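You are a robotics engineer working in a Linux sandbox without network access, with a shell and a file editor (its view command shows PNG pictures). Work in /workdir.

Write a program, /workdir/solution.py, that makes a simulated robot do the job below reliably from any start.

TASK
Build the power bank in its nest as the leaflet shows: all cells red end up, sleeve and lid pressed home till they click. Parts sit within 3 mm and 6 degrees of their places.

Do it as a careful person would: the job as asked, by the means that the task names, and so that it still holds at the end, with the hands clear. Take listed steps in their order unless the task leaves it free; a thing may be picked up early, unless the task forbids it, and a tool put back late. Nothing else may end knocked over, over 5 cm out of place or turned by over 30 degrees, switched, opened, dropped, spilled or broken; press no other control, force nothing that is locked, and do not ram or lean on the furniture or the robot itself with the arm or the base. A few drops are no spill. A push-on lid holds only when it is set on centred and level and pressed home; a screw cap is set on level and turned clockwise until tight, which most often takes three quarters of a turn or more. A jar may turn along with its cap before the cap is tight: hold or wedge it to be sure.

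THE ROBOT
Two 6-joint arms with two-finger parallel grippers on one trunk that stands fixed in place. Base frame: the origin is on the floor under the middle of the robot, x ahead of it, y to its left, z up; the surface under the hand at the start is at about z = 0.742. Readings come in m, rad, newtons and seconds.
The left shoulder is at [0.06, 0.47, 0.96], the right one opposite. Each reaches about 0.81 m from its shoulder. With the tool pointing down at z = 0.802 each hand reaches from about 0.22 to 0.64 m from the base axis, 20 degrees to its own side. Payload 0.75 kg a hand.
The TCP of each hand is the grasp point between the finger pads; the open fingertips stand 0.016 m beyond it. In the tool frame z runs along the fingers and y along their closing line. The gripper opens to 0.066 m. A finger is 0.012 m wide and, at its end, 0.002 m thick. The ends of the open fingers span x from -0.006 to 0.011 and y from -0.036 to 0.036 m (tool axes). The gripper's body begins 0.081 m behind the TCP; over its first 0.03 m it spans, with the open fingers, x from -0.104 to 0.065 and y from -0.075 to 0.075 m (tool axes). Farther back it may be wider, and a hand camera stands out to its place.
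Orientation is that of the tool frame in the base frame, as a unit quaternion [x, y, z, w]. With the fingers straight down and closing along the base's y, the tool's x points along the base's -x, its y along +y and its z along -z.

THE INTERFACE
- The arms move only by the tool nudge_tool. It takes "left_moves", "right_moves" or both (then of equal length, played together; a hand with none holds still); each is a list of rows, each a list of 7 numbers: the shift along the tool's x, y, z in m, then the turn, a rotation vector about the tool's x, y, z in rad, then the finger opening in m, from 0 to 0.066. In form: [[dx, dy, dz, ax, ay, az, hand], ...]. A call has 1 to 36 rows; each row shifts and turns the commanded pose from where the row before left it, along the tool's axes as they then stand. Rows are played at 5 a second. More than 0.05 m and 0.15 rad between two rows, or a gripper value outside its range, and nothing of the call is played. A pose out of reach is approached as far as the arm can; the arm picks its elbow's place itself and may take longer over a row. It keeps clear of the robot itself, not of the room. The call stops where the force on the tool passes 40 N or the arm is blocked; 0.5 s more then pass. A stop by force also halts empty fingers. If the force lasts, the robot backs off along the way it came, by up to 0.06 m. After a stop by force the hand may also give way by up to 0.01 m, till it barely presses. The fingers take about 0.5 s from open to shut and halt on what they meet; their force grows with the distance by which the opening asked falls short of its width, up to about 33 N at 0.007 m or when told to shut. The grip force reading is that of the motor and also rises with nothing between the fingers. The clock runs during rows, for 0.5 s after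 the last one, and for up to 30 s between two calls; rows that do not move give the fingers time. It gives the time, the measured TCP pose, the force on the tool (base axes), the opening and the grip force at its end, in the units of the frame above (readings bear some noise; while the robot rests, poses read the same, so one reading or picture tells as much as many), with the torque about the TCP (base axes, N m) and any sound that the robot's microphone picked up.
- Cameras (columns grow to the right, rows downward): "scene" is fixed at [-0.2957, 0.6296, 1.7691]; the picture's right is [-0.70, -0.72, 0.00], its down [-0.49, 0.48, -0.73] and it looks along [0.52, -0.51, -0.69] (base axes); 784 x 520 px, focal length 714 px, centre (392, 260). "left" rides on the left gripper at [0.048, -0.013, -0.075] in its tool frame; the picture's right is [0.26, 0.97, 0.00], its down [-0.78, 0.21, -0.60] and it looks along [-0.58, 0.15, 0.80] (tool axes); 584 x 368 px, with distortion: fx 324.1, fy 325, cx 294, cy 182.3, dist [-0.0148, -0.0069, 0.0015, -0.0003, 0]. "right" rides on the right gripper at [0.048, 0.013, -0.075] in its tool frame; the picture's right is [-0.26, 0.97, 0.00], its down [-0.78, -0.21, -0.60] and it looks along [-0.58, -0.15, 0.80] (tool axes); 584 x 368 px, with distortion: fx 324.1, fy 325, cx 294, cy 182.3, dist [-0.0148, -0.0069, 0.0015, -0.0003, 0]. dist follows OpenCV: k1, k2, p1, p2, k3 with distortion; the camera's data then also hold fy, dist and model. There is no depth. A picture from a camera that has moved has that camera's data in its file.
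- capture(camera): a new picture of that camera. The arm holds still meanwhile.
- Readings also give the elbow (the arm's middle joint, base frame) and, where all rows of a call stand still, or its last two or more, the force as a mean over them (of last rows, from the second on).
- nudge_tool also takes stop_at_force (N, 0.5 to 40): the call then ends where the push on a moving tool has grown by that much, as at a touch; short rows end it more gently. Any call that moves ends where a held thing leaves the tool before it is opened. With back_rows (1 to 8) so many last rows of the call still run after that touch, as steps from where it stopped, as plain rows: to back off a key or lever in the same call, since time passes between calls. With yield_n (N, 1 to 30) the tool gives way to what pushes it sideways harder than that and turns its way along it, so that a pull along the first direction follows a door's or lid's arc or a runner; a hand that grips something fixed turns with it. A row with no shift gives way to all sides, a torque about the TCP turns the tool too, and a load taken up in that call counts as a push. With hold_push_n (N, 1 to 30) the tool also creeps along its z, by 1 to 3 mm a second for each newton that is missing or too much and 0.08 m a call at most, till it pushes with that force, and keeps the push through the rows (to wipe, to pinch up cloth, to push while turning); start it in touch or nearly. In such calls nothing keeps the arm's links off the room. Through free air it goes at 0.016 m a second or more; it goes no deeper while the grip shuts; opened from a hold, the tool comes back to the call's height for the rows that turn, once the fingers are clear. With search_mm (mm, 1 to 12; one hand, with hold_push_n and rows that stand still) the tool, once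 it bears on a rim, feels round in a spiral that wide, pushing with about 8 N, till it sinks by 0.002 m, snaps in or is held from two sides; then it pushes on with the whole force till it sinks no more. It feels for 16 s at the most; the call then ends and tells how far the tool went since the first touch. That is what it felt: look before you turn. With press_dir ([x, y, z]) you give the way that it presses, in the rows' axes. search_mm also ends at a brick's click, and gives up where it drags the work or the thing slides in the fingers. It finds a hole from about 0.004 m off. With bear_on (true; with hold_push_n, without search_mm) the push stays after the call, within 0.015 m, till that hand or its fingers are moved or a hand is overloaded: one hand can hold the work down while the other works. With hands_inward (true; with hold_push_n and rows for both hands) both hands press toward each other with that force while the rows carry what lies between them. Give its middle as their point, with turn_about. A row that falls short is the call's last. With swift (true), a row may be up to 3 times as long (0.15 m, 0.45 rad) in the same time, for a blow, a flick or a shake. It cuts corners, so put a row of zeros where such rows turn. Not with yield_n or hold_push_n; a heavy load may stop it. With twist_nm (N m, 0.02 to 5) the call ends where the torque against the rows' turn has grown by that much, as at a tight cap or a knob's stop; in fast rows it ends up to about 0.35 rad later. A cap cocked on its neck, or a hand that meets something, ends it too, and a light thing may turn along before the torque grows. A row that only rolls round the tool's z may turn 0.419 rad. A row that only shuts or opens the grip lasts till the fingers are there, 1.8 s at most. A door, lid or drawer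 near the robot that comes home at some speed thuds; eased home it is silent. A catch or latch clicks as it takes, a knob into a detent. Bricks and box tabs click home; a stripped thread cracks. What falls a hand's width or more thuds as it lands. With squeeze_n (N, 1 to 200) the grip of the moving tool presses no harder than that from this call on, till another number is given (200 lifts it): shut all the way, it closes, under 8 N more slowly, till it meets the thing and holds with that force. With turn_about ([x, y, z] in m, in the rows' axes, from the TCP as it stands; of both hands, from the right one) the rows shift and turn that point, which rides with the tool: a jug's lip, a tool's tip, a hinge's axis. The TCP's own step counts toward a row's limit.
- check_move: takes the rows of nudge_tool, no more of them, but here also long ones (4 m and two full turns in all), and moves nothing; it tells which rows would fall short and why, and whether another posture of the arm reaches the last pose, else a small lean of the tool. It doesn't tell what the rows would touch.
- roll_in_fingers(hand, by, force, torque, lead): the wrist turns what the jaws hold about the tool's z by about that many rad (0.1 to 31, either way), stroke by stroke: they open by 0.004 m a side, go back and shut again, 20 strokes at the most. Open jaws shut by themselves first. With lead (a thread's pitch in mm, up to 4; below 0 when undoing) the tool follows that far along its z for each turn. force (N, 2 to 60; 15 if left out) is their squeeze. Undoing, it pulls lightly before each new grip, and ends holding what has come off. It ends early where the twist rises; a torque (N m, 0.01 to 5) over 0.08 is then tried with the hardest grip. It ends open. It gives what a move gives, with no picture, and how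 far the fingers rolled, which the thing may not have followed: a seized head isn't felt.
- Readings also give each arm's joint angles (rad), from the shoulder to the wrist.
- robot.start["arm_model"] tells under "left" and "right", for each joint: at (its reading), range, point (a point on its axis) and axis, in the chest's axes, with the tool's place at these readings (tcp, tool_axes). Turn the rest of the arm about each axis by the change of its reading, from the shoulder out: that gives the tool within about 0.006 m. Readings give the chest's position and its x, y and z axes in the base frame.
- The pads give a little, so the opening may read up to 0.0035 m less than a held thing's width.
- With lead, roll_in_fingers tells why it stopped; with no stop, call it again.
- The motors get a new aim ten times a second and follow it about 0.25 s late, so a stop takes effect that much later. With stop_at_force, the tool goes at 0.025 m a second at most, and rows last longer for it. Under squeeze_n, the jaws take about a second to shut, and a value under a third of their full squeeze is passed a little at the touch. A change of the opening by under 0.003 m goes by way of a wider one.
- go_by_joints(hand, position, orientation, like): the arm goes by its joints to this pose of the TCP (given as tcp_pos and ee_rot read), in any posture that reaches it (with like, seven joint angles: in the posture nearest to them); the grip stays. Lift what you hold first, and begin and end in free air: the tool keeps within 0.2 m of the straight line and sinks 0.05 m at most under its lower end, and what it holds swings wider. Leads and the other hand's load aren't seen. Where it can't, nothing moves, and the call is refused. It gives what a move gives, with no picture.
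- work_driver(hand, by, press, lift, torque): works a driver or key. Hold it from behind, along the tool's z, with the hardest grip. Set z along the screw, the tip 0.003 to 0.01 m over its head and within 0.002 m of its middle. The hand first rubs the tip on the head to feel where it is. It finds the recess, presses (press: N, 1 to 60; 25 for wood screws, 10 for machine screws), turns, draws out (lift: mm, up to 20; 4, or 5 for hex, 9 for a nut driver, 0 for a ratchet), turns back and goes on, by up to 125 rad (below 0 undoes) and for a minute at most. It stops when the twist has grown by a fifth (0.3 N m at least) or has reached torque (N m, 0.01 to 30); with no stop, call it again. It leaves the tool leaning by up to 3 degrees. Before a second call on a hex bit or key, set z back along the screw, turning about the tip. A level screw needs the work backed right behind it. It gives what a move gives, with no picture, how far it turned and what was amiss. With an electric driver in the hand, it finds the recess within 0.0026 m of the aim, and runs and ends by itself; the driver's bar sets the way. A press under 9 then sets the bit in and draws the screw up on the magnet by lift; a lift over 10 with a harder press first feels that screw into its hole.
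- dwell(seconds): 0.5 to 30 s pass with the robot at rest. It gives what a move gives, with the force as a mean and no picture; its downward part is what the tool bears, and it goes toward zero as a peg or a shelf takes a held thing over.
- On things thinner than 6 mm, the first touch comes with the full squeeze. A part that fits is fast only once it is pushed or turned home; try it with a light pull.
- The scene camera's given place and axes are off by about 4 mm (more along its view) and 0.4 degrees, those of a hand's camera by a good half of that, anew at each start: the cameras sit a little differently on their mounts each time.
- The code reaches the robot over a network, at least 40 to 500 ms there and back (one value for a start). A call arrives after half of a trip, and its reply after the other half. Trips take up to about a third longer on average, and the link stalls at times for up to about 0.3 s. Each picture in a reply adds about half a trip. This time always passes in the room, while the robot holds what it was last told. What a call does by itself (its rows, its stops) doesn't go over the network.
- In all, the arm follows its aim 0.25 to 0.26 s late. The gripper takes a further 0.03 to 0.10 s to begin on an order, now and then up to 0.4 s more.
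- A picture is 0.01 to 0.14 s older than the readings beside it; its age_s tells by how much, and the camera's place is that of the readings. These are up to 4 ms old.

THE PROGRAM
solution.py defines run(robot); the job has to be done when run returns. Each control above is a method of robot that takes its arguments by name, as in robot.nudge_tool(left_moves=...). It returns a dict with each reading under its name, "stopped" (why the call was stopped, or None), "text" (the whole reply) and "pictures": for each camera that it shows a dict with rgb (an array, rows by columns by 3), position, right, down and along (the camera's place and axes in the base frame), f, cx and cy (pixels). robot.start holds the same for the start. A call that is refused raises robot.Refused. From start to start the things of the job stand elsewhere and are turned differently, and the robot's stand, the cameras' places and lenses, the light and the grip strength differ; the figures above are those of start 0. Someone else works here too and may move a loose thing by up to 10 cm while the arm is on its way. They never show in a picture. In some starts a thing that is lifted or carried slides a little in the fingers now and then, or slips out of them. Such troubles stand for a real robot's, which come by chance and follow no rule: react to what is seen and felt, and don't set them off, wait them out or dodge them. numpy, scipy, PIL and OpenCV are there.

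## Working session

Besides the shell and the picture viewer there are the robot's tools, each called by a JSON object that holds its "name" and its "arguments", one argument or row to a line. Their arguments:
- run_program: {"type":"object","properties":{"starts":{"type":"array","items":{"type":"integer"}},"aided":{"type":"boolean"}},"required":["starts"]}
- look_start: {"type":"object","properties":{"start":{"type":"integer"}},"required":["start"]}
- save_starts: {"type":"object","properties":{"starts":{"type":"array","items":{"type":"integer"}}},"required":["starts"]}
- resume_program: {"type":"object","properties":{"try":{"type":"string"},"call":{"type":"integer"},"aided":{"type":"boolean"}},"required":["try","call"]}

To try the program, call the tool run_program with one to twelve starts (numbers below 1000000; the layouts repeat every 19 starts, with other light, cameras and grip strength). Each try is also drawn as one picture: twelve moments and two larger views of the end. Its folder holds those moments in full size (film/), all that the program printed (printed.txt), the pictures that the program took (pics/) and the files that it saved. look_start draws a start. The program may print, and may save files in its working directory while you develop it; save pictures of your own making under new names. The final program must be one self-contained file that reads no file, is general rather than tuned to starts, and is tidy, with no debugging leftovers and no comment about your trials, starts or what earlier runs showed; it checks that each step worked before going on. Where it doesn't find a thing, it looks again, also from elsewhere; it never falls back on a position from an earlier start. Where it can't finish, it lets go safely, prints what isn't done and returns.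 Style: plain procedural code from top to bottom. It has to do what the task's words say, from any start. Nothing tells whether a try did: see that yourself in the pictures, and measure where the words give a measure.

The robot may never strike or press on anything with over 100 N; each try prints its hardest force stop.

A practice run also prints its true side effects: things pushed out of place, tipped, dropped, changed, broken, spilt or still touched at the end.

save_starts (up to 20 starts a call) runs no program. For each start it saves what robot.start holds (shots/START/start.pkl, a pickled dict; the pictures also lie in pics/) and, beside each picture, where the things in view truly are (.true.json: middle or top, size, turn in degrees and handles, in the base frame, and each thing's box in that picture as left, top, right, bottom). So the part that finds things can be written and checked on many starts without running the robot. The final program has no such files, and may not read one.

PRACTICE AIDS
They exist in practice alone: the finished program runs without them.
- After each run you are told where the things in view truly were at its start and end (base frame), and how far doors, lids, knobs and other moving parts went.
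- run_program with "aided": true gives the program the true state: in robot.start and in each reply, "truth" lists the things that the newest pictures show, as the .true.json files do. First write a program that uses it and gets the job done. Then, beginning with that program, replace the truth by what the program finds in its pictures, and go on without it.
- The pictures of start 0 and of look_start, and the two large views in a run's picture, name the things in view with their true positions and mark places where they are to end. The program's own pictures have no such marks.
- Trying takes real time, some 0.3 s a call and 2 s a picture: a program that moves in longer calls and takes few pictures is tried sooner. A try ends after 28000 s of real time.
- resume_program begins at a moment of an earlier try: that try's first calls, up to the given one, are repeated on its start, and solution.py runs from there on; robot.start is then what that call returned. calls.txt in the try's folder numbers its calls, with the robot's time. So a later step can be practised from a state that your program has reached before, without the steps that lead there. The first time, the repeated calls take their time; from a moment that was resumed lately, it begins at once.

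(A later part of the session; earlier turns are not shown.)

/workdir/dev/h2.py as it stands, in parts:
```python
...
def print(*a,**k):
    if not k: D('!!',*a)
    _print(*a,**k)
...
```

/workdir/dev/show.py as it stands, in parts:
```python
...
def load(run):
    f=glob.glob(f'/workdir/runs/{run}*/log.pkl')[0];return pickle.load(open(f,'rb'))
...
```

View /workdir/v/m1.png

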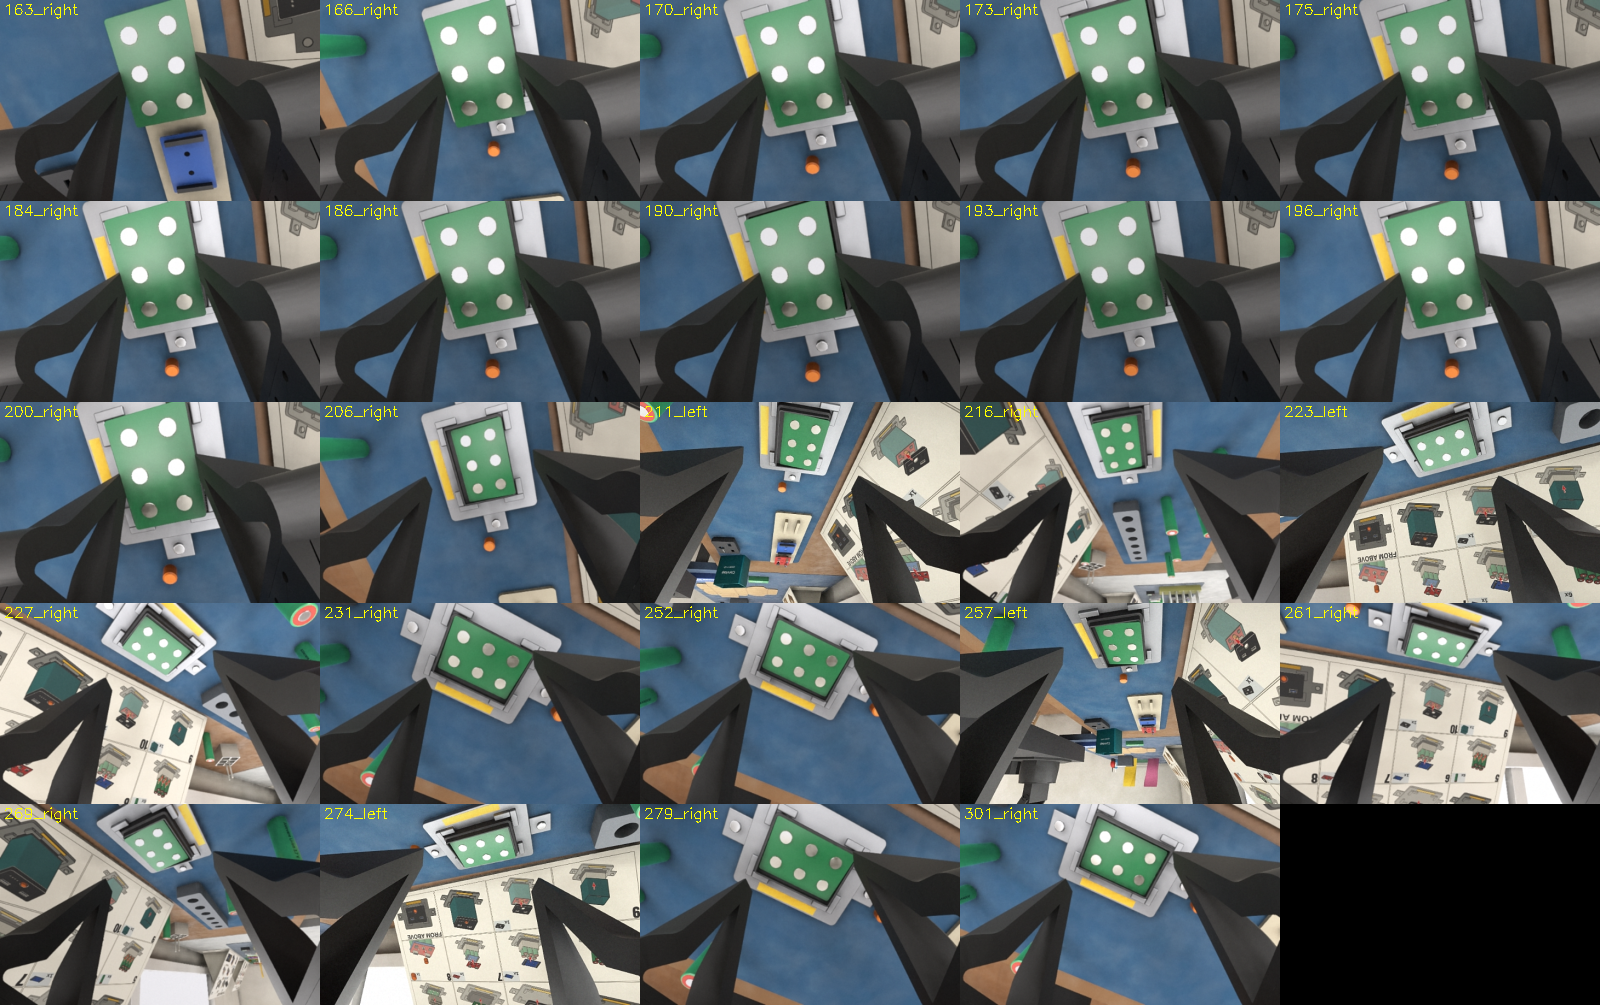

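View /workdir/v/m2.png

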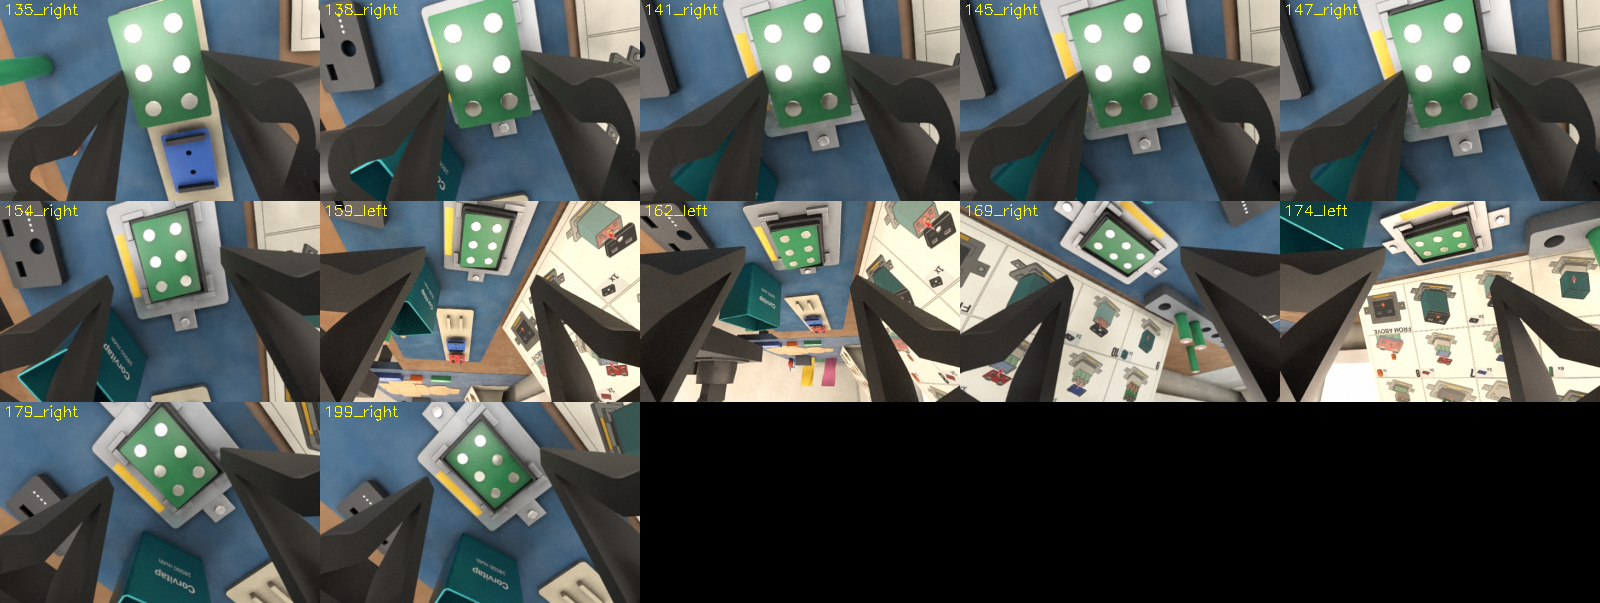

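```bash
cd /workdir; python - <<'E'
import cv2,numpy as np,json
fs=['190_right','193_right','205_right','212_right']
ims=[cv2.resize(cv2.imread(f'runs/081_start162/pics/{f}.png')[:, 100:484],None,fx=2,fy=2,interpolation=cv2.INTER_CUBIC) for f in fs]
cv2.imwrite('v/m1.png',np.vstack([np.hstack(ims[:2]),np.hstack(ims[2:])]))
for f in ['168_right']+fs: print(f,json.load(open(f'runs/081_start162/pics/{f}.json'))['position'])
E
sed -n 160,196p runs/081_start162/calls.txt; cat src/g_motion.py; grep -n "green" src/*.py; cat dev/h2.py | head -120
```

```text
168_right [0.5162, -0.1092, 0.8967]
190_right [0.5179, -0.0764, 0.873]
193_right [0.5172, -0.0757, 0.869]
205_right [0.518, -0.0757, 0.8634]
212_right [0.5177, -0.0732, 0.9107]
160 247.3 s nudge_tool
161 248.2 s nudge_tool
162 248.4 s capture
163 249.9 s nudge_tool
164 250.8 s nudge_tool
165 251.0 s capture
166 252.0 s nudge_tool
167 253.0 s nudge_tool
168 253.9 s nudge_tool
169 254.8 s nudge_tool
170 255.7 s nudge_tool
171 256.8 s nudge_tool
172 257.8 s nudge_tool
173 258.7 s nudge_tool
174 259.7 s nudge_tool
175 260.6 s nudge_tool
176 260.8 s capture
177 262.3 s nudge_tool
178 264.3 s nudge_tool
179 265.8 s nudge_tool
180 268.0 s nudge_tool
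181 268.9 s nudge_tool
182 269.1 s capture
183 275.9 s nudge_tool
184 276.8 s go_by_joints
185 277.0 s capture
186 279.8 s nudge_tool
187 280.7 s go_by_joints
188 280.9 s capture
189 284.5 s nudge_tool
190 285.4 s go_by_joints
191 288.8 s nudge_tool
192 289.7 s go_by_joints
193 289.9 s capture
194 295.0 s nudge_tool
195 300.6 s nudge_tool
196 301.6 s go_by_joints
# ----------------------------------------------------------------------------
# Motion. The command (`aim`) is kept as motor angles. Friction and weight make
# each joint trail it by an amount that depends on the way the joint last moved.
# ----------------------------------------------------------------------------

STIFFNESS = np.array([220, 220, 300, 60, 100, 10])  # of the joints, in N m per rad


class Trouble(Exception):
    """A step did not work out and has to be looked at and tried again."""


def wrist_reach(arm, joints):
    return size((chain(arm.hand, joints)[2][3] - SHOULDER[arm.hand])[:2])


def play_of(arm, joints):
    """How far the command leads each joint while that moves backward, and forward."""
    raising = -75 * wrist_reach(arm, joints)
    return np.array([[-2.5, raising, -13, -2.5, -4, -2.5], [2.5, -6, 2, 2.5, 3, 2.5]]) * 1e-3


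def take_reading(job, reply):
    for arm in job.arms.values():
        set_joints(job, arm, joints_read(reply, arm.hand))
        arm.gap = reply[arm.hand + "_opening"]
    job.reply = reply
    job.clicks += "snap" in str(reply.get("heard"))
    job.pops += "pop" in str(reply.get("heard"))


def slack_aim(arm):
    return arm.joints + play_of(arm, arm.joints).mean(axis=0)


def lose_aim(arm, why):
    """After a stop, or a move that fell short, the command is no longer known exactly."""
    arm.aim, arm.aim_known = slack_aim(arm), False
    raise Trouble(f"the {arm.hand} arm did not get there ({why})")


def send(job, arm, rows, **options):
    rows = [[float(x) for x in row] + [float(arm.opening)] for row in rows]
    for first in range(0, len(rows), 36):
        take_reading(job, job.robot.nudge_tool(**{arm.hand + "_moves": rows[first:first + 36]}, **options))
        if job.reply["stopped"] or "out of reach" in job.reply["text"]:
            lose_aim(arm, job.reply["stopped"] or "out of reach")


def play(job, arm, aims, stride=35 * MM, rest=0, **options):
    """Moves the command through the given motor angles, at most `stride` a row."""
    rows = []
    for aim in aims:
        for n in itertools.count(1):
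            poses = [tool_at(arm.hand, q) for q in np.linspace(arm.aim, aim, n + 1)]
            steps = [step_between(np.eye(4), inv(A) @ B) for A, B in itertools.pairwise(poses)]
            if all(size(step[:3]) < stride and size(step[3:]) < 0.145 for step in steps):
                break
        rows, arm.aim = rows + steps, aim
    send(job, arm, rows + [np.zeros(6)] * rest, **options)


def name_aim(job, arm, aim):
    """Sets the command outright, by naming its pose. As a sum of steps it drifts, and a stop loses it."""
    T = tool_at(arm.hand, aim)
    with contextlib.suppress(job.robot.Refused):
        take_reading(job, job.robot.go_by_joints(
            hand=arm.hand, position=T[:3, 3].tolist(), orientation=Rotation.from_matrix(T[:3, :3]).as_quat().tolist(),
            like=list(job.reply[arm.hand + "_joint angles"])))
        arm.aim, arm.aim_known = aim, True


def follow(job, arm, path, **options):
    """Takes the joints through the waypoints, with the command leading each by its play."""
    aims, lead = [], arm.aim - arm.joints
    for before, joints in itertools.pairwise([arm.joints, *path]):
        if np.isnan(joints).any():
            raise Trouble("the place is out of reach")
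        backward, forward = play_of(arm, joints)
        lead = np.select([joints > before + 0.002, joints < before - 0.002], [forward, backward], lead)
        aims.append(joints + lead)
    play(job, arm, aims, **options)
    if path and np.abs(arm.joints - path[-1]).max() > 0.06:
        lose_aim(arm, "it stands off its aim")


def shift_aim(job, arm, shift, stride=12 * MM, **options):
    """Shifts the command without turning it, which is the steadiest way for the arm to move."""
    aim = joints_for(arm.hand, moved(tool_at(arm.hand, arm.aim), shift))
    if np.isnan(aim).any():
        raise Trouble("the place is out of reach")
    n = int(size(shift) / stride) + 1
    row = np.r_[shift @ tool_at(arm.hand, arm.aim)[:3, :3] / n, 0, 0, 0]
    arm.aim = aim
    send(job, arm, [row] * n, **options)


def steer(job, arm, miss, sink, free=False):
    """One small step down and against a level miss. It takes up the waist's play at once, and it adds
    nothing where the command already strains. In `free` air only friction holds, so it may strain more."""
    axes, start = about_z(arm.joints[0]), tool_pose(arm)[:3, 3]
    gain, strain = 1.3 if free and arm.sticks else 0.65, 2.2 if free else 1
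    outward, across, _ = gain * np.clip(np.r_[miss[:2], 0] @ axes, -3 * MM, 3 * MM)
    lead, (backward, forward) = arm.aim - arm.joints, play_of(arm, arm.joints)
    reach = wrist_reach(arm, arm.joints)
    if abs(across) > 0.25 * MM:
        across += np.sign(across) * max(0.7 * forward[0] - np.sign(across) * lead[0], 0) * reach
    across = np.clip(across, min((-0.008 * strain - lead[0]) * reach, 0), max((0.008 * strain - lead[0]) * reach, 0))
    if lead[2] < backward[2] - 0.01 * strain if outward > 0 else lead[2] > forward[2] + 0.012 * strain:
        outward = 0
    shift_aim(job, arm, axes @ (outward, across, -sink))
    arm.sticks = abs((tool_pose(arm)[:2, 3] - start[:2]) @ unit(miss[:2])) < 0.15 * size(miss[:2])


def bearing(arm):
    """How far the tool stands above where it would hang in free air: about 0.6 N a millimetre."""
    above = tool_at(arm.hand, arm.joints)[2, 3] - tool_at(arm.hand, arm.aim)[2, 3]
    return above - 3.5 * MM + 0.013 * wrist_reach(arm, arm.joints)


def bear_down(job, arm, anchor, force):
    """Strains each joint by its share of an upright force; a command that is merely lowered would push outward
    just as hard. Only the shoulder moves. The other joints keep the angles `anchor`, in the middle of their play."""
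    aim = anchor + play_of(arm, anchor).mean(axis=0)
    aim[1] = arm.joints[1] + play_of(arm, anchor)[1, 1]
    play(job, arm, [aim - force * jacobian(arm.hand, arm.joints)[1][2] / STIFFNESS], stride=5 * MM)


def slacken(job, arm):
    """Takes the strain out of the command, so that the arm does not spring aside when it is freed."""
    play(job, arm, [slack_aim(arm)], stride=8 * MM)


def set_opening(job, arm, opening, **options):
    arm.opening = float(np.clip(opening, 0, WIDE_OPEN))
    send(job, arm, [np.zeros(6)], **options)
src/a_geom.py:1:"""Builds the power bank in its nest: cap, green board, cage, six cells, blue board, red board,
src/c_parts.py:47:def green_shape():
src/c_parts.py:179:    "green": kind(green_shape(), "green", 45.6, 1.6, (-1.5,), 2, foot=(12, 4)),
src/c_parts.py:184:    "cell": kind(cell_shape(), "green", 18.3, 65, (52, 44, 34, 16), ROUND, fair=0.5, good=0.66, foot=(1.5, 3),
src/c_parts.py:190:    "green": ("cap", (0, 0, 7.8), 5.2, (6.5, 8, 9.5, 11, 13, 15)),
src/l_find.py:13:    "green": ((120, 0.15, 0.08), (172, 1, 9)),
src/l_find.py:168:            red, green = (share_of(view, colour, points) for colour in ("red", "green"))
src/l_find.py:169:            return is_top if red > 0.3 else not is_top if green > 0.8 and red == 0 else None
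src/o_main.py:5:ORDER = ("cap", "green", "cage", *["cell"] * 6, "blue", "red", "button", "sleeve", "lid")
src/o_main.py:227:        elif place and sort == "green":
import pickle,time,traceback
np.set_printoptions(precision=2,suppress=True,linewidth=200)
SC=np.repeat([MM,DEG],3)
LOG=[];VIEWS=[];STATE=None;JOB=[];SUM=[]
f1=lambda v,s=1e3:' '.join('%.1f'%(x*s) for x in v)
_out=open('dbg.txt','w')
def D(*a):
    j=JOB[0] if JOB else None
    print(f'[{j.robot.n if j else 0}]',*a,file=_out,flush=True)
_print=print
def print(*a,**k):
    if not k: D('!!',*a)
    _print(*a,**k)
_steer=steer
def steer(job,arm,miss,sink,free=False):
    LOG.append((arm.hand,arm.aim.copy(),arm.joints.copy(),miss,bearing(arm)));D('      ',f1(miss),'p %.1f'%(bearing(arm)*1e3),'s %.1f'%(sink*1e3),'F' if free else '',f1((arm.aim-arm.joints)[:3]));_steer(job,arm,miss,sink,free)
_bd=bear_down
def bear_down(job,arm,anchor,force):
    _bd(job,arm,anchor,force);t=load_of(job,arm);pl=t and t.kind in SEATS and seat_under(job,t)
    D('      push',force,f1(step_between(pose_at(pl),pose_of(t))/SC,1) if pl else f1(apply(tool_pose(arm),TIP)),'p %.1f'%(bearing(arm)*1e3),'F',f1(job.reply[arm.hand+'_wrist_force'],1),'lead',f1(arm.aim-arm.joints),'dq',f1(arm.joints-anchor))
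def tau(job,arm): return -jacobian(arm.hand,arm.joints)[1].T@np.r_[job.reply[arm.hand+'_wrist_force'],job.reply[arm.hand+'_moment']]
_look=look
def look(job,arm,things):
    before={t.name:t.pose for t in things};v=_look(job,arm,things)
    VIEWS.append(Record(tag='',hand=arm.hand,jpg=cv2.imencode('.jpg',v.rgb,[1,97,cv2.IMWRITE_JPEG_SAMPLING_FACTOR,cv2.IMWRITE_JPEG_SAMPLING_FACTOR_444])[1],stated=v.stated,pose=v.pose,focal=v.focal,centre=v.centre,dist=v.dist,faint=v.faint,joints=arm.joints,gap=arm.gap,tool=tool_pose(arm),tint=arm.tint,mount=arm.mount,poses={t.name:pose_of(t) for t in known(job)},held=[t.name for t in job.things if t.holder],fits={n:f and (f.support,f.shown) for n,f in v.fits.items()}))
    D(f'  look{len(VIEWS)-1}{arm.hand[0]}:',' '.join(f'{n}{"" if f.counts else "?"} {f.support:.2f}/{f.shown:.1f}/{size(job.named[n].pose[:3,3]-before[n][:3,3])*1e3:.1f}' for n,f in v.fits.items() if f))
    LAST[:]=[v];return v
LAST=[]
_pl=press_lid
def press_lid(job,lid,most):
    D('== press lid',most);SUM.append('P');return _pl(job,lid,most)
_ps=press_sleeve
def press_sleeve(job,t,most):
    D('== press sleeve',most);SUM.append('S');return _ps(job,t,most)
_sin=stands_in_nest
def stands_in_nest(job):
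    r=_sin(job);D('  NEST',r,f1(step_between(job.named['nest'].pose,job.named['lid'].pose)/SC,1));return r
_inspect=inspect
def inspect(job,arm,t,place):
    _inspect(job,arm,t,place);v=LAST[0]
    if t.kind in ('blue','red','button','sleeve'):
        ref=job.named['sleeve' if t.kind=='sleeve' else 'cap'];fr=locate(v,ref.form,ref.pose,spread_of(1,.7),blinds_for(job,v,ref));R=fr.pose if fr and t.kind=='sleeve' else ref.pose
        for n in ('cage','blue','red','button'):
            o=job.named[n]
            if o.built:
                f=locate(v,o.form,o.pose,spread_of((1.5,1.5,.3),(.3,.3,1.5)),blinds_for(job,v,o))
                if f and f.shown>.2:
                    d=f.pose[:3,3]-R[:3,3];D('  OFF',t.kind,n,f1(d),'yaw %.1f'%((((yaw_of(f.pose)-yaw_of(R))/DEG+90)%180)-90),'%.2f/%.1f'%(f.support,f.shown))
                    if t.kind=='sleeve' and n=='red': SUM.append('[red '+f1(d[:2])+']')
def where(t): return f'{t.name} at {f1(middle_of(t))} yaw {yaw_of(pose_of(t))/DEG:.0f} tilt {tilt_of(pose_of(t))/DEG:.0f}'
_lose=lose
def lose(job,t): D('  LOSE',where(t));_lose(job,t)
_discover=discover
def discover(job,view):
    b={t.name for t in known(job)};_discover(job,view)
    for t in known(job):
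        if t.name not in b: D('  FOUND',where(t));VIEWS[-1].poses[t.name]=t.pose;VIEWS[-1].fits[t.name]=None
_face=face
def face(job,target,d,thing=None):
    a=_face(job,target,d,thing);D('  face',f1(target),thing and thing.name,a and a.hand);return a
_way_for=way_for
def way_for(job,t,to_seat,ob=None):
    t0=time.process_time();leg=_way_for(job,t,to_seat,ob)
    D('  way',t.name,'held' if t.holder else '','seat' if to_seat else 'aside','free' if ob else '',leg and f'{leg.arm.hand} cost {leg.cost:.1f} final {leg.place.base is not None} tilt {np.arccos(-leg.tool[2,2])/DEG:.0f} camup {leg.tool[2,0]>0} tip {f1(apply(leg.grip,TIP))} lift {leg.place.lift*1e3:.0f} to {f1(pose_at(leg.place)[:3,3])}','t %.1f'%(time.process_time()-t0));return leg
_carry=carry
def carry(job,leg):
    D('==',where(leg.thing),leg.arm.hand,'final',leg.place.base is not None,'t %.0f'%job.reply['t']);SUM.append(leg.thing.name.replace('ell ','')+('' if leg.place.base else '~'));_carry(job,leg)
_pick_up=pick_up
def pick_up(job,arm,t,grip):
    _pick_up(job,arm,t,grip);D('  held',f1(step_between(inv(grip),t.pose)/SC,1),'gap',arm.gap)
_put_down=put_down
def put_down(job,arm,t,place,spin):
    _put_down(job,arm,t,place,spin);D('  at',f1(step_between(pose_at(place)@spin,pose_of(t))/SC,1),'lift',place.lift,'p %.1f'%(bearing(arm)*1e3))
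_ta=tips_above
def tips_above(arm,t):
    r=_ta(arm,t);D('  tips above %.1f'%(r*1e3));SUM.append('^%.1f'%(r*1e3));return r
_slide=slide
def slide(job,t,shift):
    D('== slide',where(t),np.round(np.array(shift)[:,:2]*1e3).tolist());SUM.append('slide');return _slide(job,t,shift)
_sq=square_up
def square_up(job,b,t):
    D('== square');n=job.robot.n;_sq(job,b,t);y=yaw_of(inv(pose_at(b.seat))@b.pose)/DEG;D('  twist %.1f'%y);SUM.append('sq%d:%.1f'%(job.robot.n-n,y))
_ko=knocked_off
def knocked_off(job):
    r=_ko(job)
    if r: D('== KNOCKED');SUM.append('KNOCKED')
    return r
_afs=allow_for_swing
def allow_for_swing(job,v,t):
    b=t.pose;_afs(job,v,t)
    if t.pose is not b: D('  SWUNG',f1(step_between(b,t.pose)/SC,1))
_track=track
def track(job,v,t,bl,*a):
    f=_track(job,v,t,bl,*a)
    if t.holder and t.slot and f and VIEWS: VIEWS[-1].poses[t.name]=pose_of(t);VIEWS[-1].fits[t.name]=(f.support,f.shown);D(f'    load {f.support:.2f}/{f.shown:.1f}',f.counts)
    return f
_sits_in=sits_in
def sits_in(t,T,place):
    r=_sits_in(t,T,place);D('  sits',r,f1(step_between(pose_at(place),T)/SC,1));return r
_get_ready=get_ready
def get_ready(job):
    checkpoint(job);_get_ready(job)
class Counted:
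    def __init__(s,r,n=0): s.r=r;s.n=n;s.start=r.start;s.Refused=r.Refused
    def __getattr__(s,k):
        f=getattr(s.r,k)
        def g(**kw):
            s.n+=1
            if s.n>(STATE_N+300 if STATE else 2000): raise RuntimeError('dev call limit')
            try: r=f(**kw)
            except s.Refused as e: D('   REFUSED',k,e);raise
            if r.get('heard'): D('   heard',r['heard']);SUM.append('<'+r['heard']+'>')
            if r.get('stopped'): D('   STOP',r['stopped'],'|',r['text'][:300].replace('\n',' '))
            elif 'reach' in r.get('text',''): D('   TEXT',r['text'][:300].replace('\n',' '))
            return r
        return g
_begin=begin
def checkpoint(job):
    r=job.robot;job.robot=None;rep=job.reply;job.reply={k:v for k,v in rep.items() if k!='pictures'}
    keep=[(t.form,t.cloud) for t in job.things]
```

View /workdir/v/m1.png

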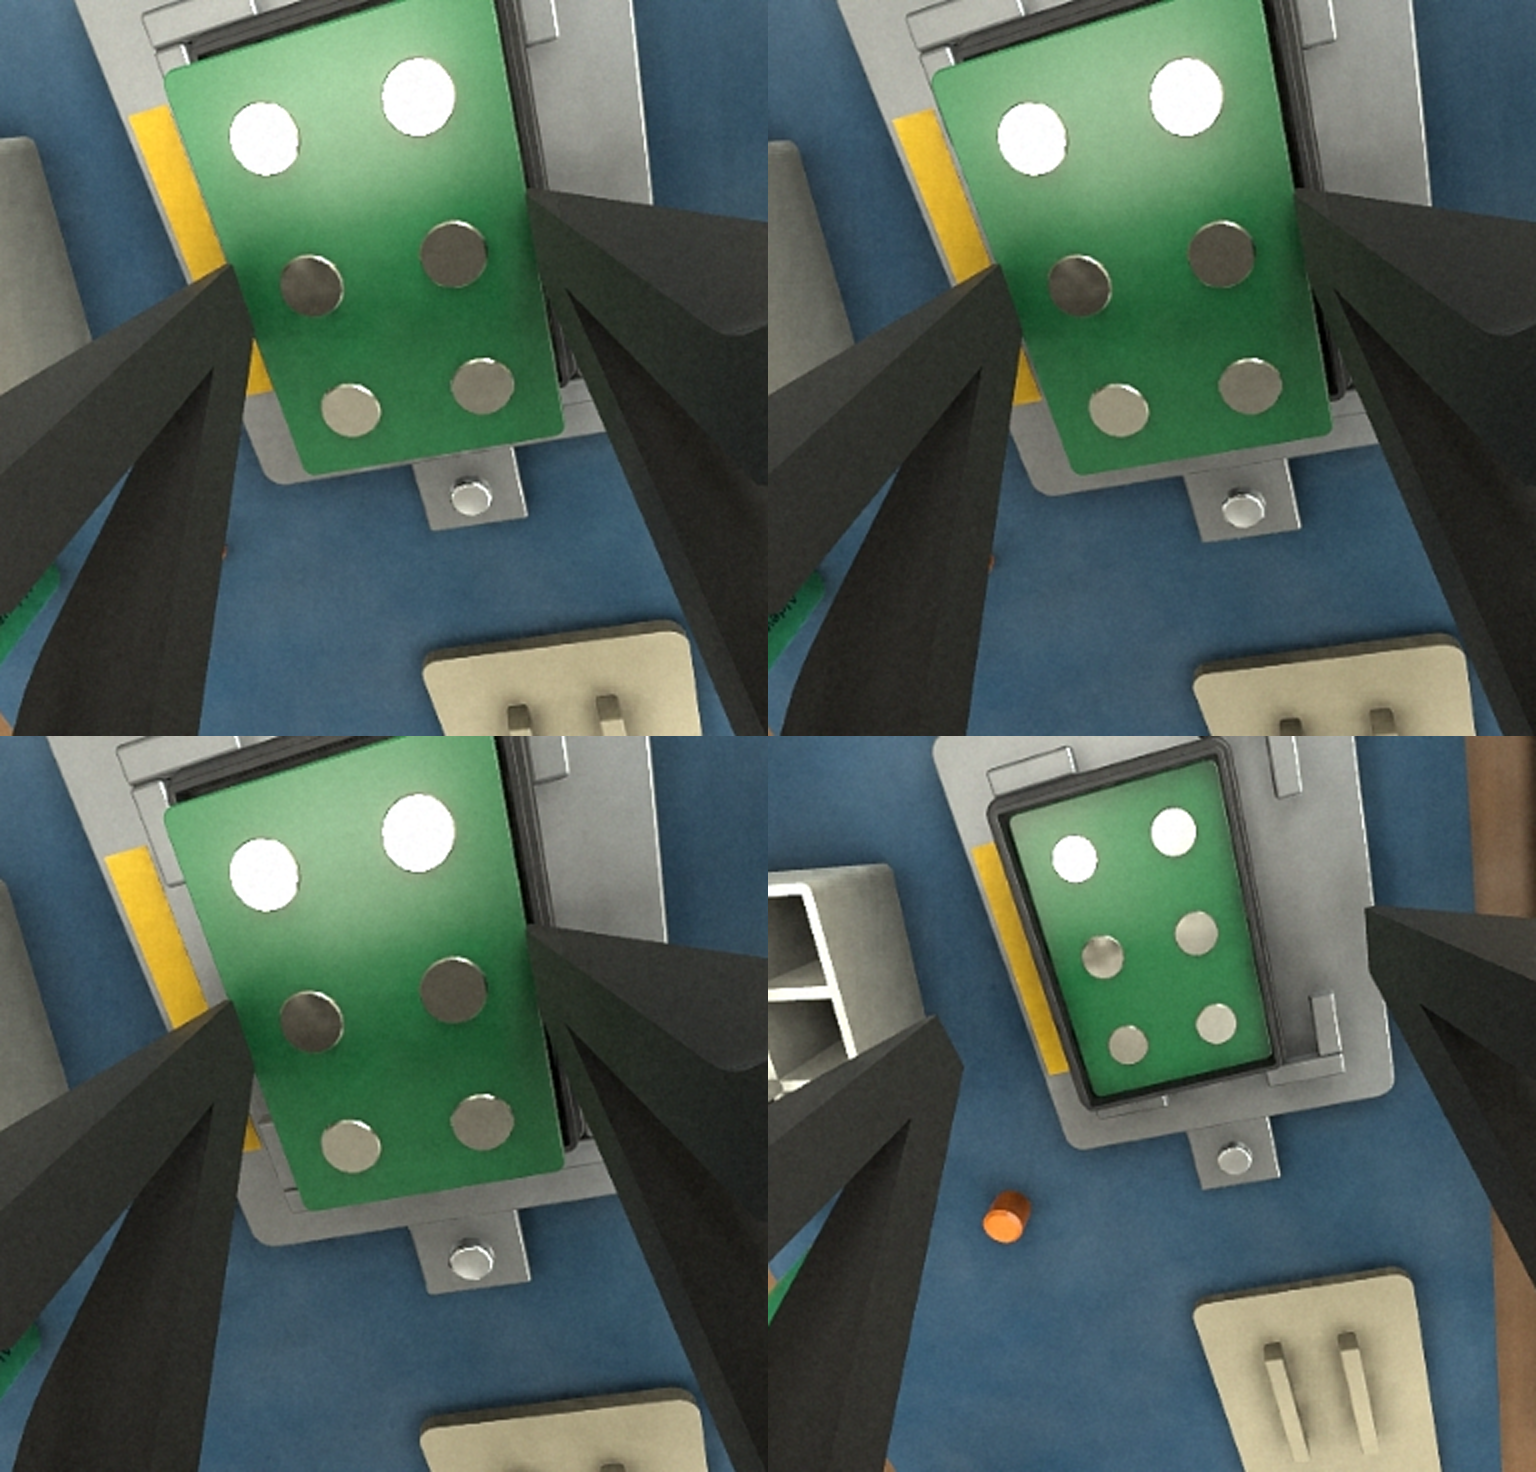

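```bash
cd /workdir; grep -n "def opening_for" -A6 src/*.py; grep -n "def rise" -A16 src/*.py; sed -n 172,198p src/c_parts.py; grep -n "lift" src/j_plan.py src/o_main.py src/i_room.py; grep -n "^HOVER\|^WIDE_OPEN\|^TIP" src/*.py
cat > solution.py <<'E'
import numpy as np
def run(robot):
    def say(tag,r): print(tag,np.round(np.array(r['right_tcp_pos'])*1e3,1),r['right_opening'],r['right_wrist_force'],r.get('heard'))
    say('start',robot.start)
    say('ease',robot.nudge_tool(right_moves=[[0]*6+[0.]]*2,squeeze_n=3))
    robot.capture(camera='right')
    say('narrow',robot.nudge_tool(right_moves=[[0]*6+[.0486]]))
    robot.capture(camera='right')
    say('wide',robot.nudge_tool(right_moves=[[0]*6+[.0616]]))
    robot.capture(camera='right')
    say('rise',robot.nudge_tool(right_moves=[[0,0,-.012,0,0,0,.0616]]*4))
    robot.capture(camera='right')
E
```

```text
src/j_plan.py:82:def opening_for(thing, margin=None):
src/j_plan.py-83-    """The opening with this margin a side, or else the one for picking up.
src/j_plan.py-84-    A lying cell needs less, since it guides the fingers round itself."""
src/j_plan.py-85-    margin = margin or (2.7 if thing.kind == "cell" and is_lying(thing) else 4) * MM
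src/j_plan.py-86-    return min(width_of(thing) + 2 * margin, WIDE_OPEN)
src/j_plan.py-87-
src/j_plan.py-88-
src/i_room.py:126:def rise(job, arm, height):
src/i_room.py-127-    """Straight up, as far as the arm's reach allows."""
src/i_room.py-128-    tool = tool_pose(arm)
src/i_room.py-129-    path = motor_angles(arm, np.array([raised(tool, h) for h in np.linspace(0, height, 5)[1:]]))
src/i_room.py-130-    follow(job, arm, [joints for joints in path if joints[2] > ELBOW_CRANK + 0.1], stride=12 * MM, rest=1)
src/i_room.py-131-
src/i_room.py-132-
src/i_room.py-133-def get_clear(job, arm):
src/i_room.py-134-    """Straight up till the hand and its load have room on all sides."""
src/i_room.py-135-    for _ in range(5):
src/i_room.py-136-        if room_at(job, arm, arm.joints, cloud_of(known(job))) > 8 * MM:
src/i_room.py-137-            break
src/i_room.py-138-        rise(job, arm, 25 * MM)

ROUND = 24
KINDS = {
    "nest": kind(nest_shape(), "grey", good=0.7, foot=(6.4, 0.5), marks=dots("yellow", (-20, 0, 20), (-40.4,), 0)),
    "stand": kind(stand_shape(), "grey", folds=2, good=0.87),
    "cage": kind(cage_shape(), "grey", 46, 36, (18,), 2, good=0.82),
    "lid": kind(lid_shape(), "dark", 54, 13, (5.5,), fair=0.5),
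    "green": kind(green_shape(), "green", 45.6, 1.6, (-1.5,), 2, foot=(12, 4)),
    "blue": kind(blue_shape(), "blue", 44, 1.6, (-3, 0, -1.5), 2, good=0.68, foot=(13, 4)),
    "red": kind(red_shape(), "red", 44, 1.6, (-2.5, 0, -1.5), foot=(12, 4)),
    "sleeve": kind(sleeve_shape(), "teal", 54, 79.4, (55, 35), 2, good=0.65),
    "cap": kind(cap_shape(), "dark", 54, 13, (2.5, 4.5), 2, fair=0.42, good=0.62),
    "cell": kind(cell_shape(), "green", 18.3, 65, (52, 44, 34, 16), ROUND, fair=0.5, good=0.66, foot=(1.5, 3),
                 marks=dots("red", (-4.2, 4.2), (-4.2, 4.2), 64.5)),
    "button": kind(button_shape(), "orange", 12, 11.5, (4,), ROUND, fair=0.5, good=0.66),
}
SEATS = {  # what a part sits on and where; over that, the heights of the first touch and of letting go; in mm
    "cap": ("nest", (0, 0, 0.2), 3.5, (0,)),
    "green": ("cap", (0, 0, 7.8), 5.2, (6.5, 8, 9.5, 11, 13, 15)),
    "cage": ("cap", (0, 0, 9.4), 3.6, (0,)),
    "cell": ("cage", (0, 0, 0.9), 35, (10, 14, 18, 22, 26)),
    "blue": ("cage", (0, 0, 67.4), 13, (2.5,)),
    "red": ("cage", (0, 0, 74.1), 5.4, (1.8,)),
    "button": ("red", (*SWITCH, 3.65), 3.7, (1.2,)),
    "sleeve": ("cap", (0, 0, 7), 85, (2,)),
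    "lid": ("sleeve", (0, 0, 75.4), 7, (2.5,)),
}
src/j_plan.py:10:def site(base, offset, entry=0.0, lift=0.0, cost=0.0):
src/j_plan.py:12:    first meets something at `entry` above the place, and it is let go at `lift` above it."""
src/j_plan.py:13:    return Record(base=base, offset=offset, entry=entry, lift=lift, cost=cost)
src/j_plan.py:126:    poses = np.array([raised(pose_at(place), place.lift) for place in places])
src/j_plan.py:132:            above = posture_cost(arm, raised(tools, place.entry - place.lift + HOVER))
src/o_main.py:38:    base, _, entry, lifts = SEATS[sort]
src/o_main.py:39:    return [site(job.named[base], offset, entry * MM, lift * MM, lift / 8)
src/o_main.py:40:            for offset in free_seats(job, sort) for lift in lifts]
src/o_main.py:215:    elif leg.place.lift:
src/c_parts.py:9:TIP = np.array([3.6, 0, 16.0]) * MM
src/c_parts.py:10:TIP_HALF_WIDTH = 4.9 * MM
src/c_parts.py:11:WIDE_OPEN = 66 * MM
src/j_plan.py:6:HOVER = 45 * MM
src/o_main.py:8:TIP_OVERS = ((0.55, 2), (0.72, 2), (0.72, 15), (0.82, 28), (0.85, 42))  # share of the steepest lean, and drop in mm
```

{"name": "resume_program", "arguments": {
  "try": "081_start162",
  "call": 176
}}

```text
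start 162: the program ran to its end; ended at 268 s after 8 calls; force stops 0; side effects: none; picture: runs/082_start162/film.png
truly, at the start (base frame, m): bottom cap middle [0.408, 0.102, 0.749], turned -59.0 degrees; green contact board middle [0.511, -0.262, 0.756], turned -88.0 degrees; cell cage middle [0.403, -0.097, 0.782], turned -100.0 degrees; cell middle [0.451, 0.326, 0.774], turned 41.0 degrees; cell middle [0.517, 0.207, 0.779], turned -46.0 degrees; cell middle [0.403, 0.209, 0.774], turned 28.0 degrees; cell middle [0.523, 0.128, 0.779], turned 34.0 degrees; cell middle [0.431, 0.005, 0.774], turned -50.0 degrees; cell middle [0.374, -0.172, 0.774], turned 123.0 degrees; blue contact board middle [0.514, -0.362, 0.759], turned -88.0 degrees; red control board middle [0.517, -0.462, 0.76], turned -88.0 degrees; power button middle [0.427, -0.173, 0.748], turned 152.0 degrees; sleeve middle [0.391, -0.382, 0.781], turned 44.0 degrees; port lid middle [0.452, -0.59, 0.748], turned 131.0 degrees; cell stand middle [0.522, 0.148, 0.753], turned -86.0 degrees; board rest middle [0.514, -0.362, 0.748], turned -88.0 degrees
truly, at the end (base frame, m): bottom cap middle [0.5, -0.1, 0.755], turned 90.0 degrees; green contact board middle [0.5, -0.1, 0.757], turned -90.0 degrees; cell cage middle [0.403, -0.097, 0.782], turned -100.0 degrees; cell middle [0.451, 0.326, 0.774], turned 41.0 degrees; cell middle [0.517, 0.207, 0.779], turned -46.0 degrees; cell middle [0.403, 0.209, 0.774], turned 28.0 degrees; cell middle [0.523, 0.128, 0.779], turned 34.0 degrees; cell middle [0.431, 0.005, 0.774], turned -50.0 degrees; cell middle [0.374, -0.172, 0.774], turned 123.0 degrees; blue contact board middle [0.514, -0.362, 0.759], turned -88.0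 degrees; red control board middle [0.517, -0.462, 0.76], turned -88.0 degrees; power button middle [0.427, -0.173, 0.748], turned 152.0 degrees; sleeve middle [0.391, -0.382, 0.781], turned 44.0 degrees; port lid middle [0.452, -0.59, 0.748], turned 131.0 degrees; leaflet middle [0.681, -0.091, 0.873], turned -90.0 degrees; board rest middle [0.514, -0.362, 0.748], turned -88.0 degrees
start [ 500.4 -107.2  781. ] 0.0444 [10.4, 7.3, -0.2] None
ease [ 498.5 -107.5  779.1] 0.0452 [-6.3, -5.5, -0.6] None
narrow [ 499.1 -106.8  780. ] 0.0516 [1.1, 1.0, -0.3] None
wide [ 498.5 -107.6  780.2] 0.062 [-9.6, -7.8, 0.3] None
rise [ 498.3 -117.2  815.9] 0.062 [5.0, 5.0, -5.9] None
```

```bash
cd /workdir; cat > solution.py <<'E'
import numpy as np
def run(robot):
    def say(tag,r): print(tag,np.round(np.array(r['right_tcp_pos'])*1e3,1),r['right_opening'],r['right_wrist_force'],r.get('heard'))
    say('start',robot.start)
    say('pic',robot.capture(camera='right'))
E
```

```text
(no output)
```

{"name": "resume_program", "arguments": {
  "try": "081_start162",
  "call": 178
}}

```text
start 162: the program crashed; ended at 265 s after 1 calls; force stops 0; side effects: none; picture: runs/083_start162/film.png
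truly, at the start (base frame, m): bottom cap middle [0.408, 0.102, 0.749], turned -59.0 degrees; green contact board middle [0.511, -0.262, 0.756], turned -88.0 degrees; cell cage middle [0.403, -0.097, 0.782], turned -100.0 degrees; cell middle [0.451, 0.326, 0.774], turned 41.0 degrees; cell middle [0.517, 0.207, 0.779], turned -46.0 degrees; cell middle [0.403, 0.209, 0.774], turned 28.0 degrees; cell middle [0.523, 0.128, 0.779], turned 34.0 degrees; cell middle [0.431, 0.005, 0.774], turned -50.0 degrees; cell middle [0.374, -0.172, 0.774], turned 123.0 degrees; blue contact board middle [0.514, -0.362, 0.759], turned -88.0 degrees; red control board middle [0.517, -0.462, 0.76], turned -88.0 degrees; power button middle [0.427, -0.173, 0.748], turned 152.0 degrees; sleeve middle [0.391, -0.382, 0.781], turned 44.0 degrees; port lid middle [0.452, -0.59, 0.748], turned 131.0 degrees; cell stand middle [0.522, 0.148, 0.753], turned -86.0 degrees; board rest middle [0.514, -0.362, 0.748], turned -88.0 degrees
truly, at the end (base frame, m): bottom cap middle [0.5, -0.1, 0.755], turned 90.0 degrees; green contact board middle [0.501, -0.1, 0.757], turned -90.0 degrees; cell cage middle [0.403, -0.097, 0.782], turned -100.0 degrees; cell middle [0.451, 0.326, 0.774], turned 41.0 degrees; cell middle [0.517, 0.207, 0.779], turned -46.0 degrees; cell middle [0.403, 0.209, 0.774], turned 28.0 degrees; cell middle [0.523, 0.128, 0.779], turned 34.0 degrees; cell middle [0.431, 0.005, 0.774], turned -50.0 degrees; cell middle [0.374, -0.172, 0.774], turned 123.0 degrees; blue contact board middle [0.514, -0.362, 0.759], turned -88.0 degrees; red control board middle [0.517, -0.462, 0.76], turned -88.0 degrees; power button middle [0.427, -0.173, 0.748], turned 152.0 degrees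; sleeve middle [0.391, -0.382, 0.781], turned 44.0 degrees; port lid middle [0.452, -0.59, 0.748], turned 131.0 degrees; leaflet middle [0.681, -0.091, 0.873], turned -90.0 degrees; cell stand middle [0.522, 0.148, 0.753], turned -86.0 degrees
start [ 497.9 -106.7  779.2] 0.0484 [4.2, 3.8, 0.2] None
Traceback (most recent call last):
  File "solution.py", line 5, in run
    say('pic',robot.capture(camera='right'))
    ~~~^^^^^^^^^^^^^^^^^^^^^^^^^^^^^^^^^^^^^
  File "solution.py", line 3, in say
    def say(tag,r): print(tag,np.round(np.array(r['right_tcp_pos'])*1e3,1),r['right_opening'],r['right_wrist_force'],r.get('heard'))
                                                ~^^^^^^^^^^^^^^^^^
KeyError: 'right_tcp_pos'
```

{"name": "resume_program", "arguments": {
  "try": "081_start162",
  "call": 179
}}

```text
start 162: the program crashed; ended at 266 s after 1 calls; force stops 0; side effects: none; picture: runs/084_start162/film.png
truly, at the start (base frame, m): bottom cap middle [0.408, 0.102, 0.749], turned -59.0 degrees; green contact board middle [0.511, -0.262, 0.756], turned -88.0 degrees; cell cage middle [0.403, -0.097, 0.782], turned -100.0 degrees; cell middle [0.451, 0.326, 0.774], turned 41.0 degrees; cell middle [0.517, 0.207, 0.779], turned -46.0 degrees; cell middle [0.403, 0.209, 0.774], turned 28.0 degrees; cell middle [0.523, 0.128, 0.779], turned 34.0 degrees; cell middle [0.431, 0.005, 0.774], turned -50.0 degrees; cell middle [0.374, -0.172, 0.774], turned 123.0 degrees; blue contact board middle [0.514, -0.362, 0.759], turned -88.0 degrees; red control board middle [0.517, -0.462, 0.76], turned -88.0 degrees; power button middle [0.427, -0.173, 0.748], turned 152.0 degrees; sleeve middle [0.391, -0.382, 0.781], turned 44.0 degrees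; port lid middle [0.452, -0.59, 0.748], turned 131.0 degrees; cell stand middle [0.522, 0.148, 0.753], turned -86.0 degrees; board rest middle [0.514, -0.362, 0.748], turned -88.0 degrees
truly, at the end (base frame, m): bottom cap middle [0.493, -0.1, 0.757], turned 90.0 degrees; green contact board middle [0.494, -0.1, 0.76], turned -90.0 degrees; cell cage middle [0.403, -0.097, 0.782], turned -100.0 degrees; cell middle [0.451, 0.326, 0.774], turned 41.0 degrees; cell middle [0.517, 0.207, 0.779], turned -46.0 degrees; cell middle [0.403, 0.209, 0.774], turned 28.0 degrees; cell middle [0.523, 0.128, 0.779], turned 34.0 degrees; cell middle [0.431, 0.005, 0.774], turned -50.0 degrees; cell middle [0.374, -0.172, 0.774], turned 123.0 degrees; blue contact board middle [0.514, -0.362, 0.759], turned -88.0 degrees; red control board middle [0.517, -0.462, 0.76], turned -88.0 degrees; power button middle [0.427, -0.173, 0.748], turned 152.0 degrees; sleeve middle [0.391, -0.382, 0.781], turned 44.0 degrees; port lid middle [0.452, -0.59, 0.748], turned 131.0 degrees; leaflet middle [0.681, -0.091, 0.873], turned -90.0 degrees; cell stand middle [0.522, 0.148, 0.753], turned -86.0 degrees
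start [ 498.  -105.7  779.1] 0.062 [7.2, 6.2, -0.3] None
Traceback (most recent call last):
  File "solution.py", line 5, in run
    say('pic',robot.capture(camera='right'))
    ~~~^^^^^^^^^^^^^^^^^^^^^^^^^^^^^^^^^^^^^
  File "solution.py", line 3, in say
    def say(tag,r): print(tag,np.round(np.array(r['right_tcp_pos'])*1e3,1),r['right_opening'],r['right_wrist_force'],r.get('heard'))
                                                ~^^^^^^^^^^^^^^^^^
KeyError: 'right_tcp_pos'
```

{"name": "resume_program", "arguments": {
  "try": "081_start162",
  "call": 180
}}

```text
start 162: the program crashed; ended at 268 s after 1 calls; force stops 0; side effects: none; picture: runs/085_start162/film.png
truly, at the start (base frame, m): bottom cap middle [0.408, 0.102, 0.749], turned -59.0 degrees; green contact board middle [0.511, -0.262, 0.756], turned -88.0 degrees; cell cage middle [0.403, -0.097, 0.782], turned -100.0 degrees; cell middle [0.451, 0.326, 0.774], turned 41.0 degrees; cell middle [0.517, 0.207, 0.779], turned -46.0 degrees; cell middle [0.403, 0.209, 0.774], turned 28.0 degrees; cell middle [0.523, 0.128, 0.779], turned 34.0 degrees; cell middle [0.431, 0.005, 0.774], turned -50.0 degrees; cell middle [0.374, -0.172, 0.774], turned 123.0 degrees; blue contact board middle [0.514, -0.362, 0.759], turned -88.0 degrees; red control board middle [0.517, -0.462, 0.76], turned -88.0 degrees; power button middle [0.427, -0.173, 0.748], turned 152.0 degrees; sleeve middle [0.391, -0.382, 0.781], turned 44.0 degrees; port lid middle [0.452, -0.59, 0.748], turned 131.0 degrees; cell stand middle [0.522, 0.148, 0.753], turned -86.0 degrees; board rest middle [0.514, -0.362, 0.748], turned -88.0 degrees
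truly, at the end (base frame, m): bottom cap middle [0.493, -0.1, 0.757], turned 90.0 degrees; green contact board middle [0.494, -0.1, 0.76], turned -90.0 degrees; cell cage middle [0.403, -0.097, 0.782], turned -100.0 degrees; cell middle [0.451, 0.326, 0.774], turned 41.0 degrees; cell middle [0.517, 0.207, 0.779], turned -46.0 degrees; cell middle [0.403, 0.209, 0.774], turned 28.0 degrees; cell middle [0.523, 0.128, 0.779], turned 34.0 degrees; cell middle [0.431, 0.005, 0.774], turned -50.0 degrees; cell middle [0.374, -0.172, 0.774], turned 123.0 degrees; blue contact board middle [0.514, -0.362, 0.759], turned -88.0 degrees; red control board middle [0.517, -0.462, 0.76], turned -88.0 degrees; power button middle [0.427, -0.173, 0.748], turned 152.0 degrees; sleeve middle [0.391, -0.382, 0.781], turned 44.0 degrees; port lid middle [0.452, -0.59, 0.748], turned 131.0 degrees; leaflet middle [0.681, -0.091, 0.873], turned -90.0 degrees; cell stand middle [0.522, 0.148, 0.753], turned -86.0 degrees
start [ 499.2 -105.7  824.9] 0.062 [0.0, 0.4, -7.0] None
Traceback (most recent call last):
  File "solution.py", line 5, in run
    say('pic',robot.capture(camera='right'))
    ~~~^^^^^^^^^^^^^^^^^^^^^^^^^^^^^^^^^^^^^
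  File "solution.py", line 3, in say
    def say(tag,r): print(tag,np.round(np.array(r['right_tcp_pos'])*1e3,1),r['right_opening'],r['right_wrist_force'],r.get('heard'))
                                                ~^^^^^^^^^^^^^^^^^
KeyError: 'right_tcp_pos'
```

```bash
cd /workdir; cat > solution.py <<'E'
import numpy as np
def run(robot):
    def say(tag,r): print(tag,np.round(np.array(r['right_tcp_pos'])*1e3,1),r['right_opening'],r['right_wrist_force'],r.get('heard'))
    say('start',robot.start)
    if robot.start['right_opening']>.047:
        say('rise',robot.nudge_tool(right_moves=[[0,0,-.012,0,0,0,.0486]]*4))
        say('wide',robot.nudge_tool(right_moves=[[0]*6+[.066]]))
    else:
        for k in range(6): say('rest',robot.nudge_tool(right_moves=[[0]*7]))
        for k in range(4): say('ease',robot.nudge_tool(right_moves=[[0]*7]*2,squeeze_n=3))
E
```

```text
(no output)
```

{"name": "resume_program", "arguments": {
  "try": "081_start162",
  "call": 178
}}

```text
start 162: the program ran to its end; ended at 267 s after 2 calls; force stops 0; side effects: none; picture: runs/086_start162/film.png
truly, at the start (base frame, m): bottom cap middle [0.408, 0.102, 0.749], turned -59.0 degrees; green contact board middle [0.511, -0.262, 0.756], turned -88.0 degrees; cell cage middle [0.403, -0.097, 0.782], turned -100.0 degrees; cell middle [0.451, 0.326, 0.774], turned 41.0 degrees; cell middle [0.517, 0.207, 0.779], turned -46.0 degrees; cell middle [0.403, 0.209, 0.774], turned 28.0 degrees; cell middle [0.523, 0.128, 0.779], turned 34.0 degrees; cell middle [0.431, 0.005, 0.774], turned -50.0 degrees; cell middle [0.374, -0.172, 0.774], turned 123.0 degrees; blue contact board middle [0.514, -0.362, 0.759], turned -88.0 degrees; red control board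 middle [0.517, -0.462, 0.76], turned -88.0 degrees; power button middle [0.427, -0.173, 0.748], turned 152.0 degrees; sleeve middle [0.391, -0.382, 0.781], turned 44.0 degrees; port lid middle [0.452, -0.59, 0.748], turned 131.0 degrees; cell stand middle [0.522, 0.148, 0.753], turned -86.0 degrees; board rest middle [0.514, -0.362, 0.748], turned -88.0 degrees
truly, at the end (base frame, m): bottom cap middle [0.5, -0.1, 0.755], turned 90.0 degrees; green contact board middle [0.501, -0.1, 0.757], turned -90.0 degrees; cell cage middle [0.403, -0.097, 0.782], turned -100.0 degrees; cell middle [0.451, 0.326, 0.774], turned 41.0 degrees; cell middle [0.517, 0.207, 0.779], turned -46.0 degrees; cell middle [0.403, 0.209, 0.774], turned 28.0 degrees; cell middle [0.523, 0.128, 0.779], turned 34.0 degrees; cell middle [0.431, 0.005, 0.774], turned -50.0 degrees; cell middle [0.374, -0.172, 0.774], turned 123.0 degrees; blue contact board middle [0.514, -0.362, 0.759], turned -88.0 degrees; red control board middle [0.517, -0.462, 0.76], turned -88.0 degrees; power button middle [0.427, -0.173, 0.748], turned 152.0 degrees; sleeve middle [0.391, -0.382, 0.781], turned 44.0 degrees; port lid middle [0.452, -0.59, 0.748], turned 131.0 degrees; leaflet middle [0.681, -0.091, 0.873], turned -90.0 degrees; board rest middle [0.514, -0.362, 0.748], turned -88.0 degrees
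start [ 497.9 -106.7  779.2] 0.0484 [4.2, 3.8, 0.2] None
rise [ 497.7 -115.3  815.7] 0.048 [10.7, 7.9, -5.8] None
wide [ 497.8 -115.1  817.3] 0.066 [1.0, 0.2, 1.1] None
```

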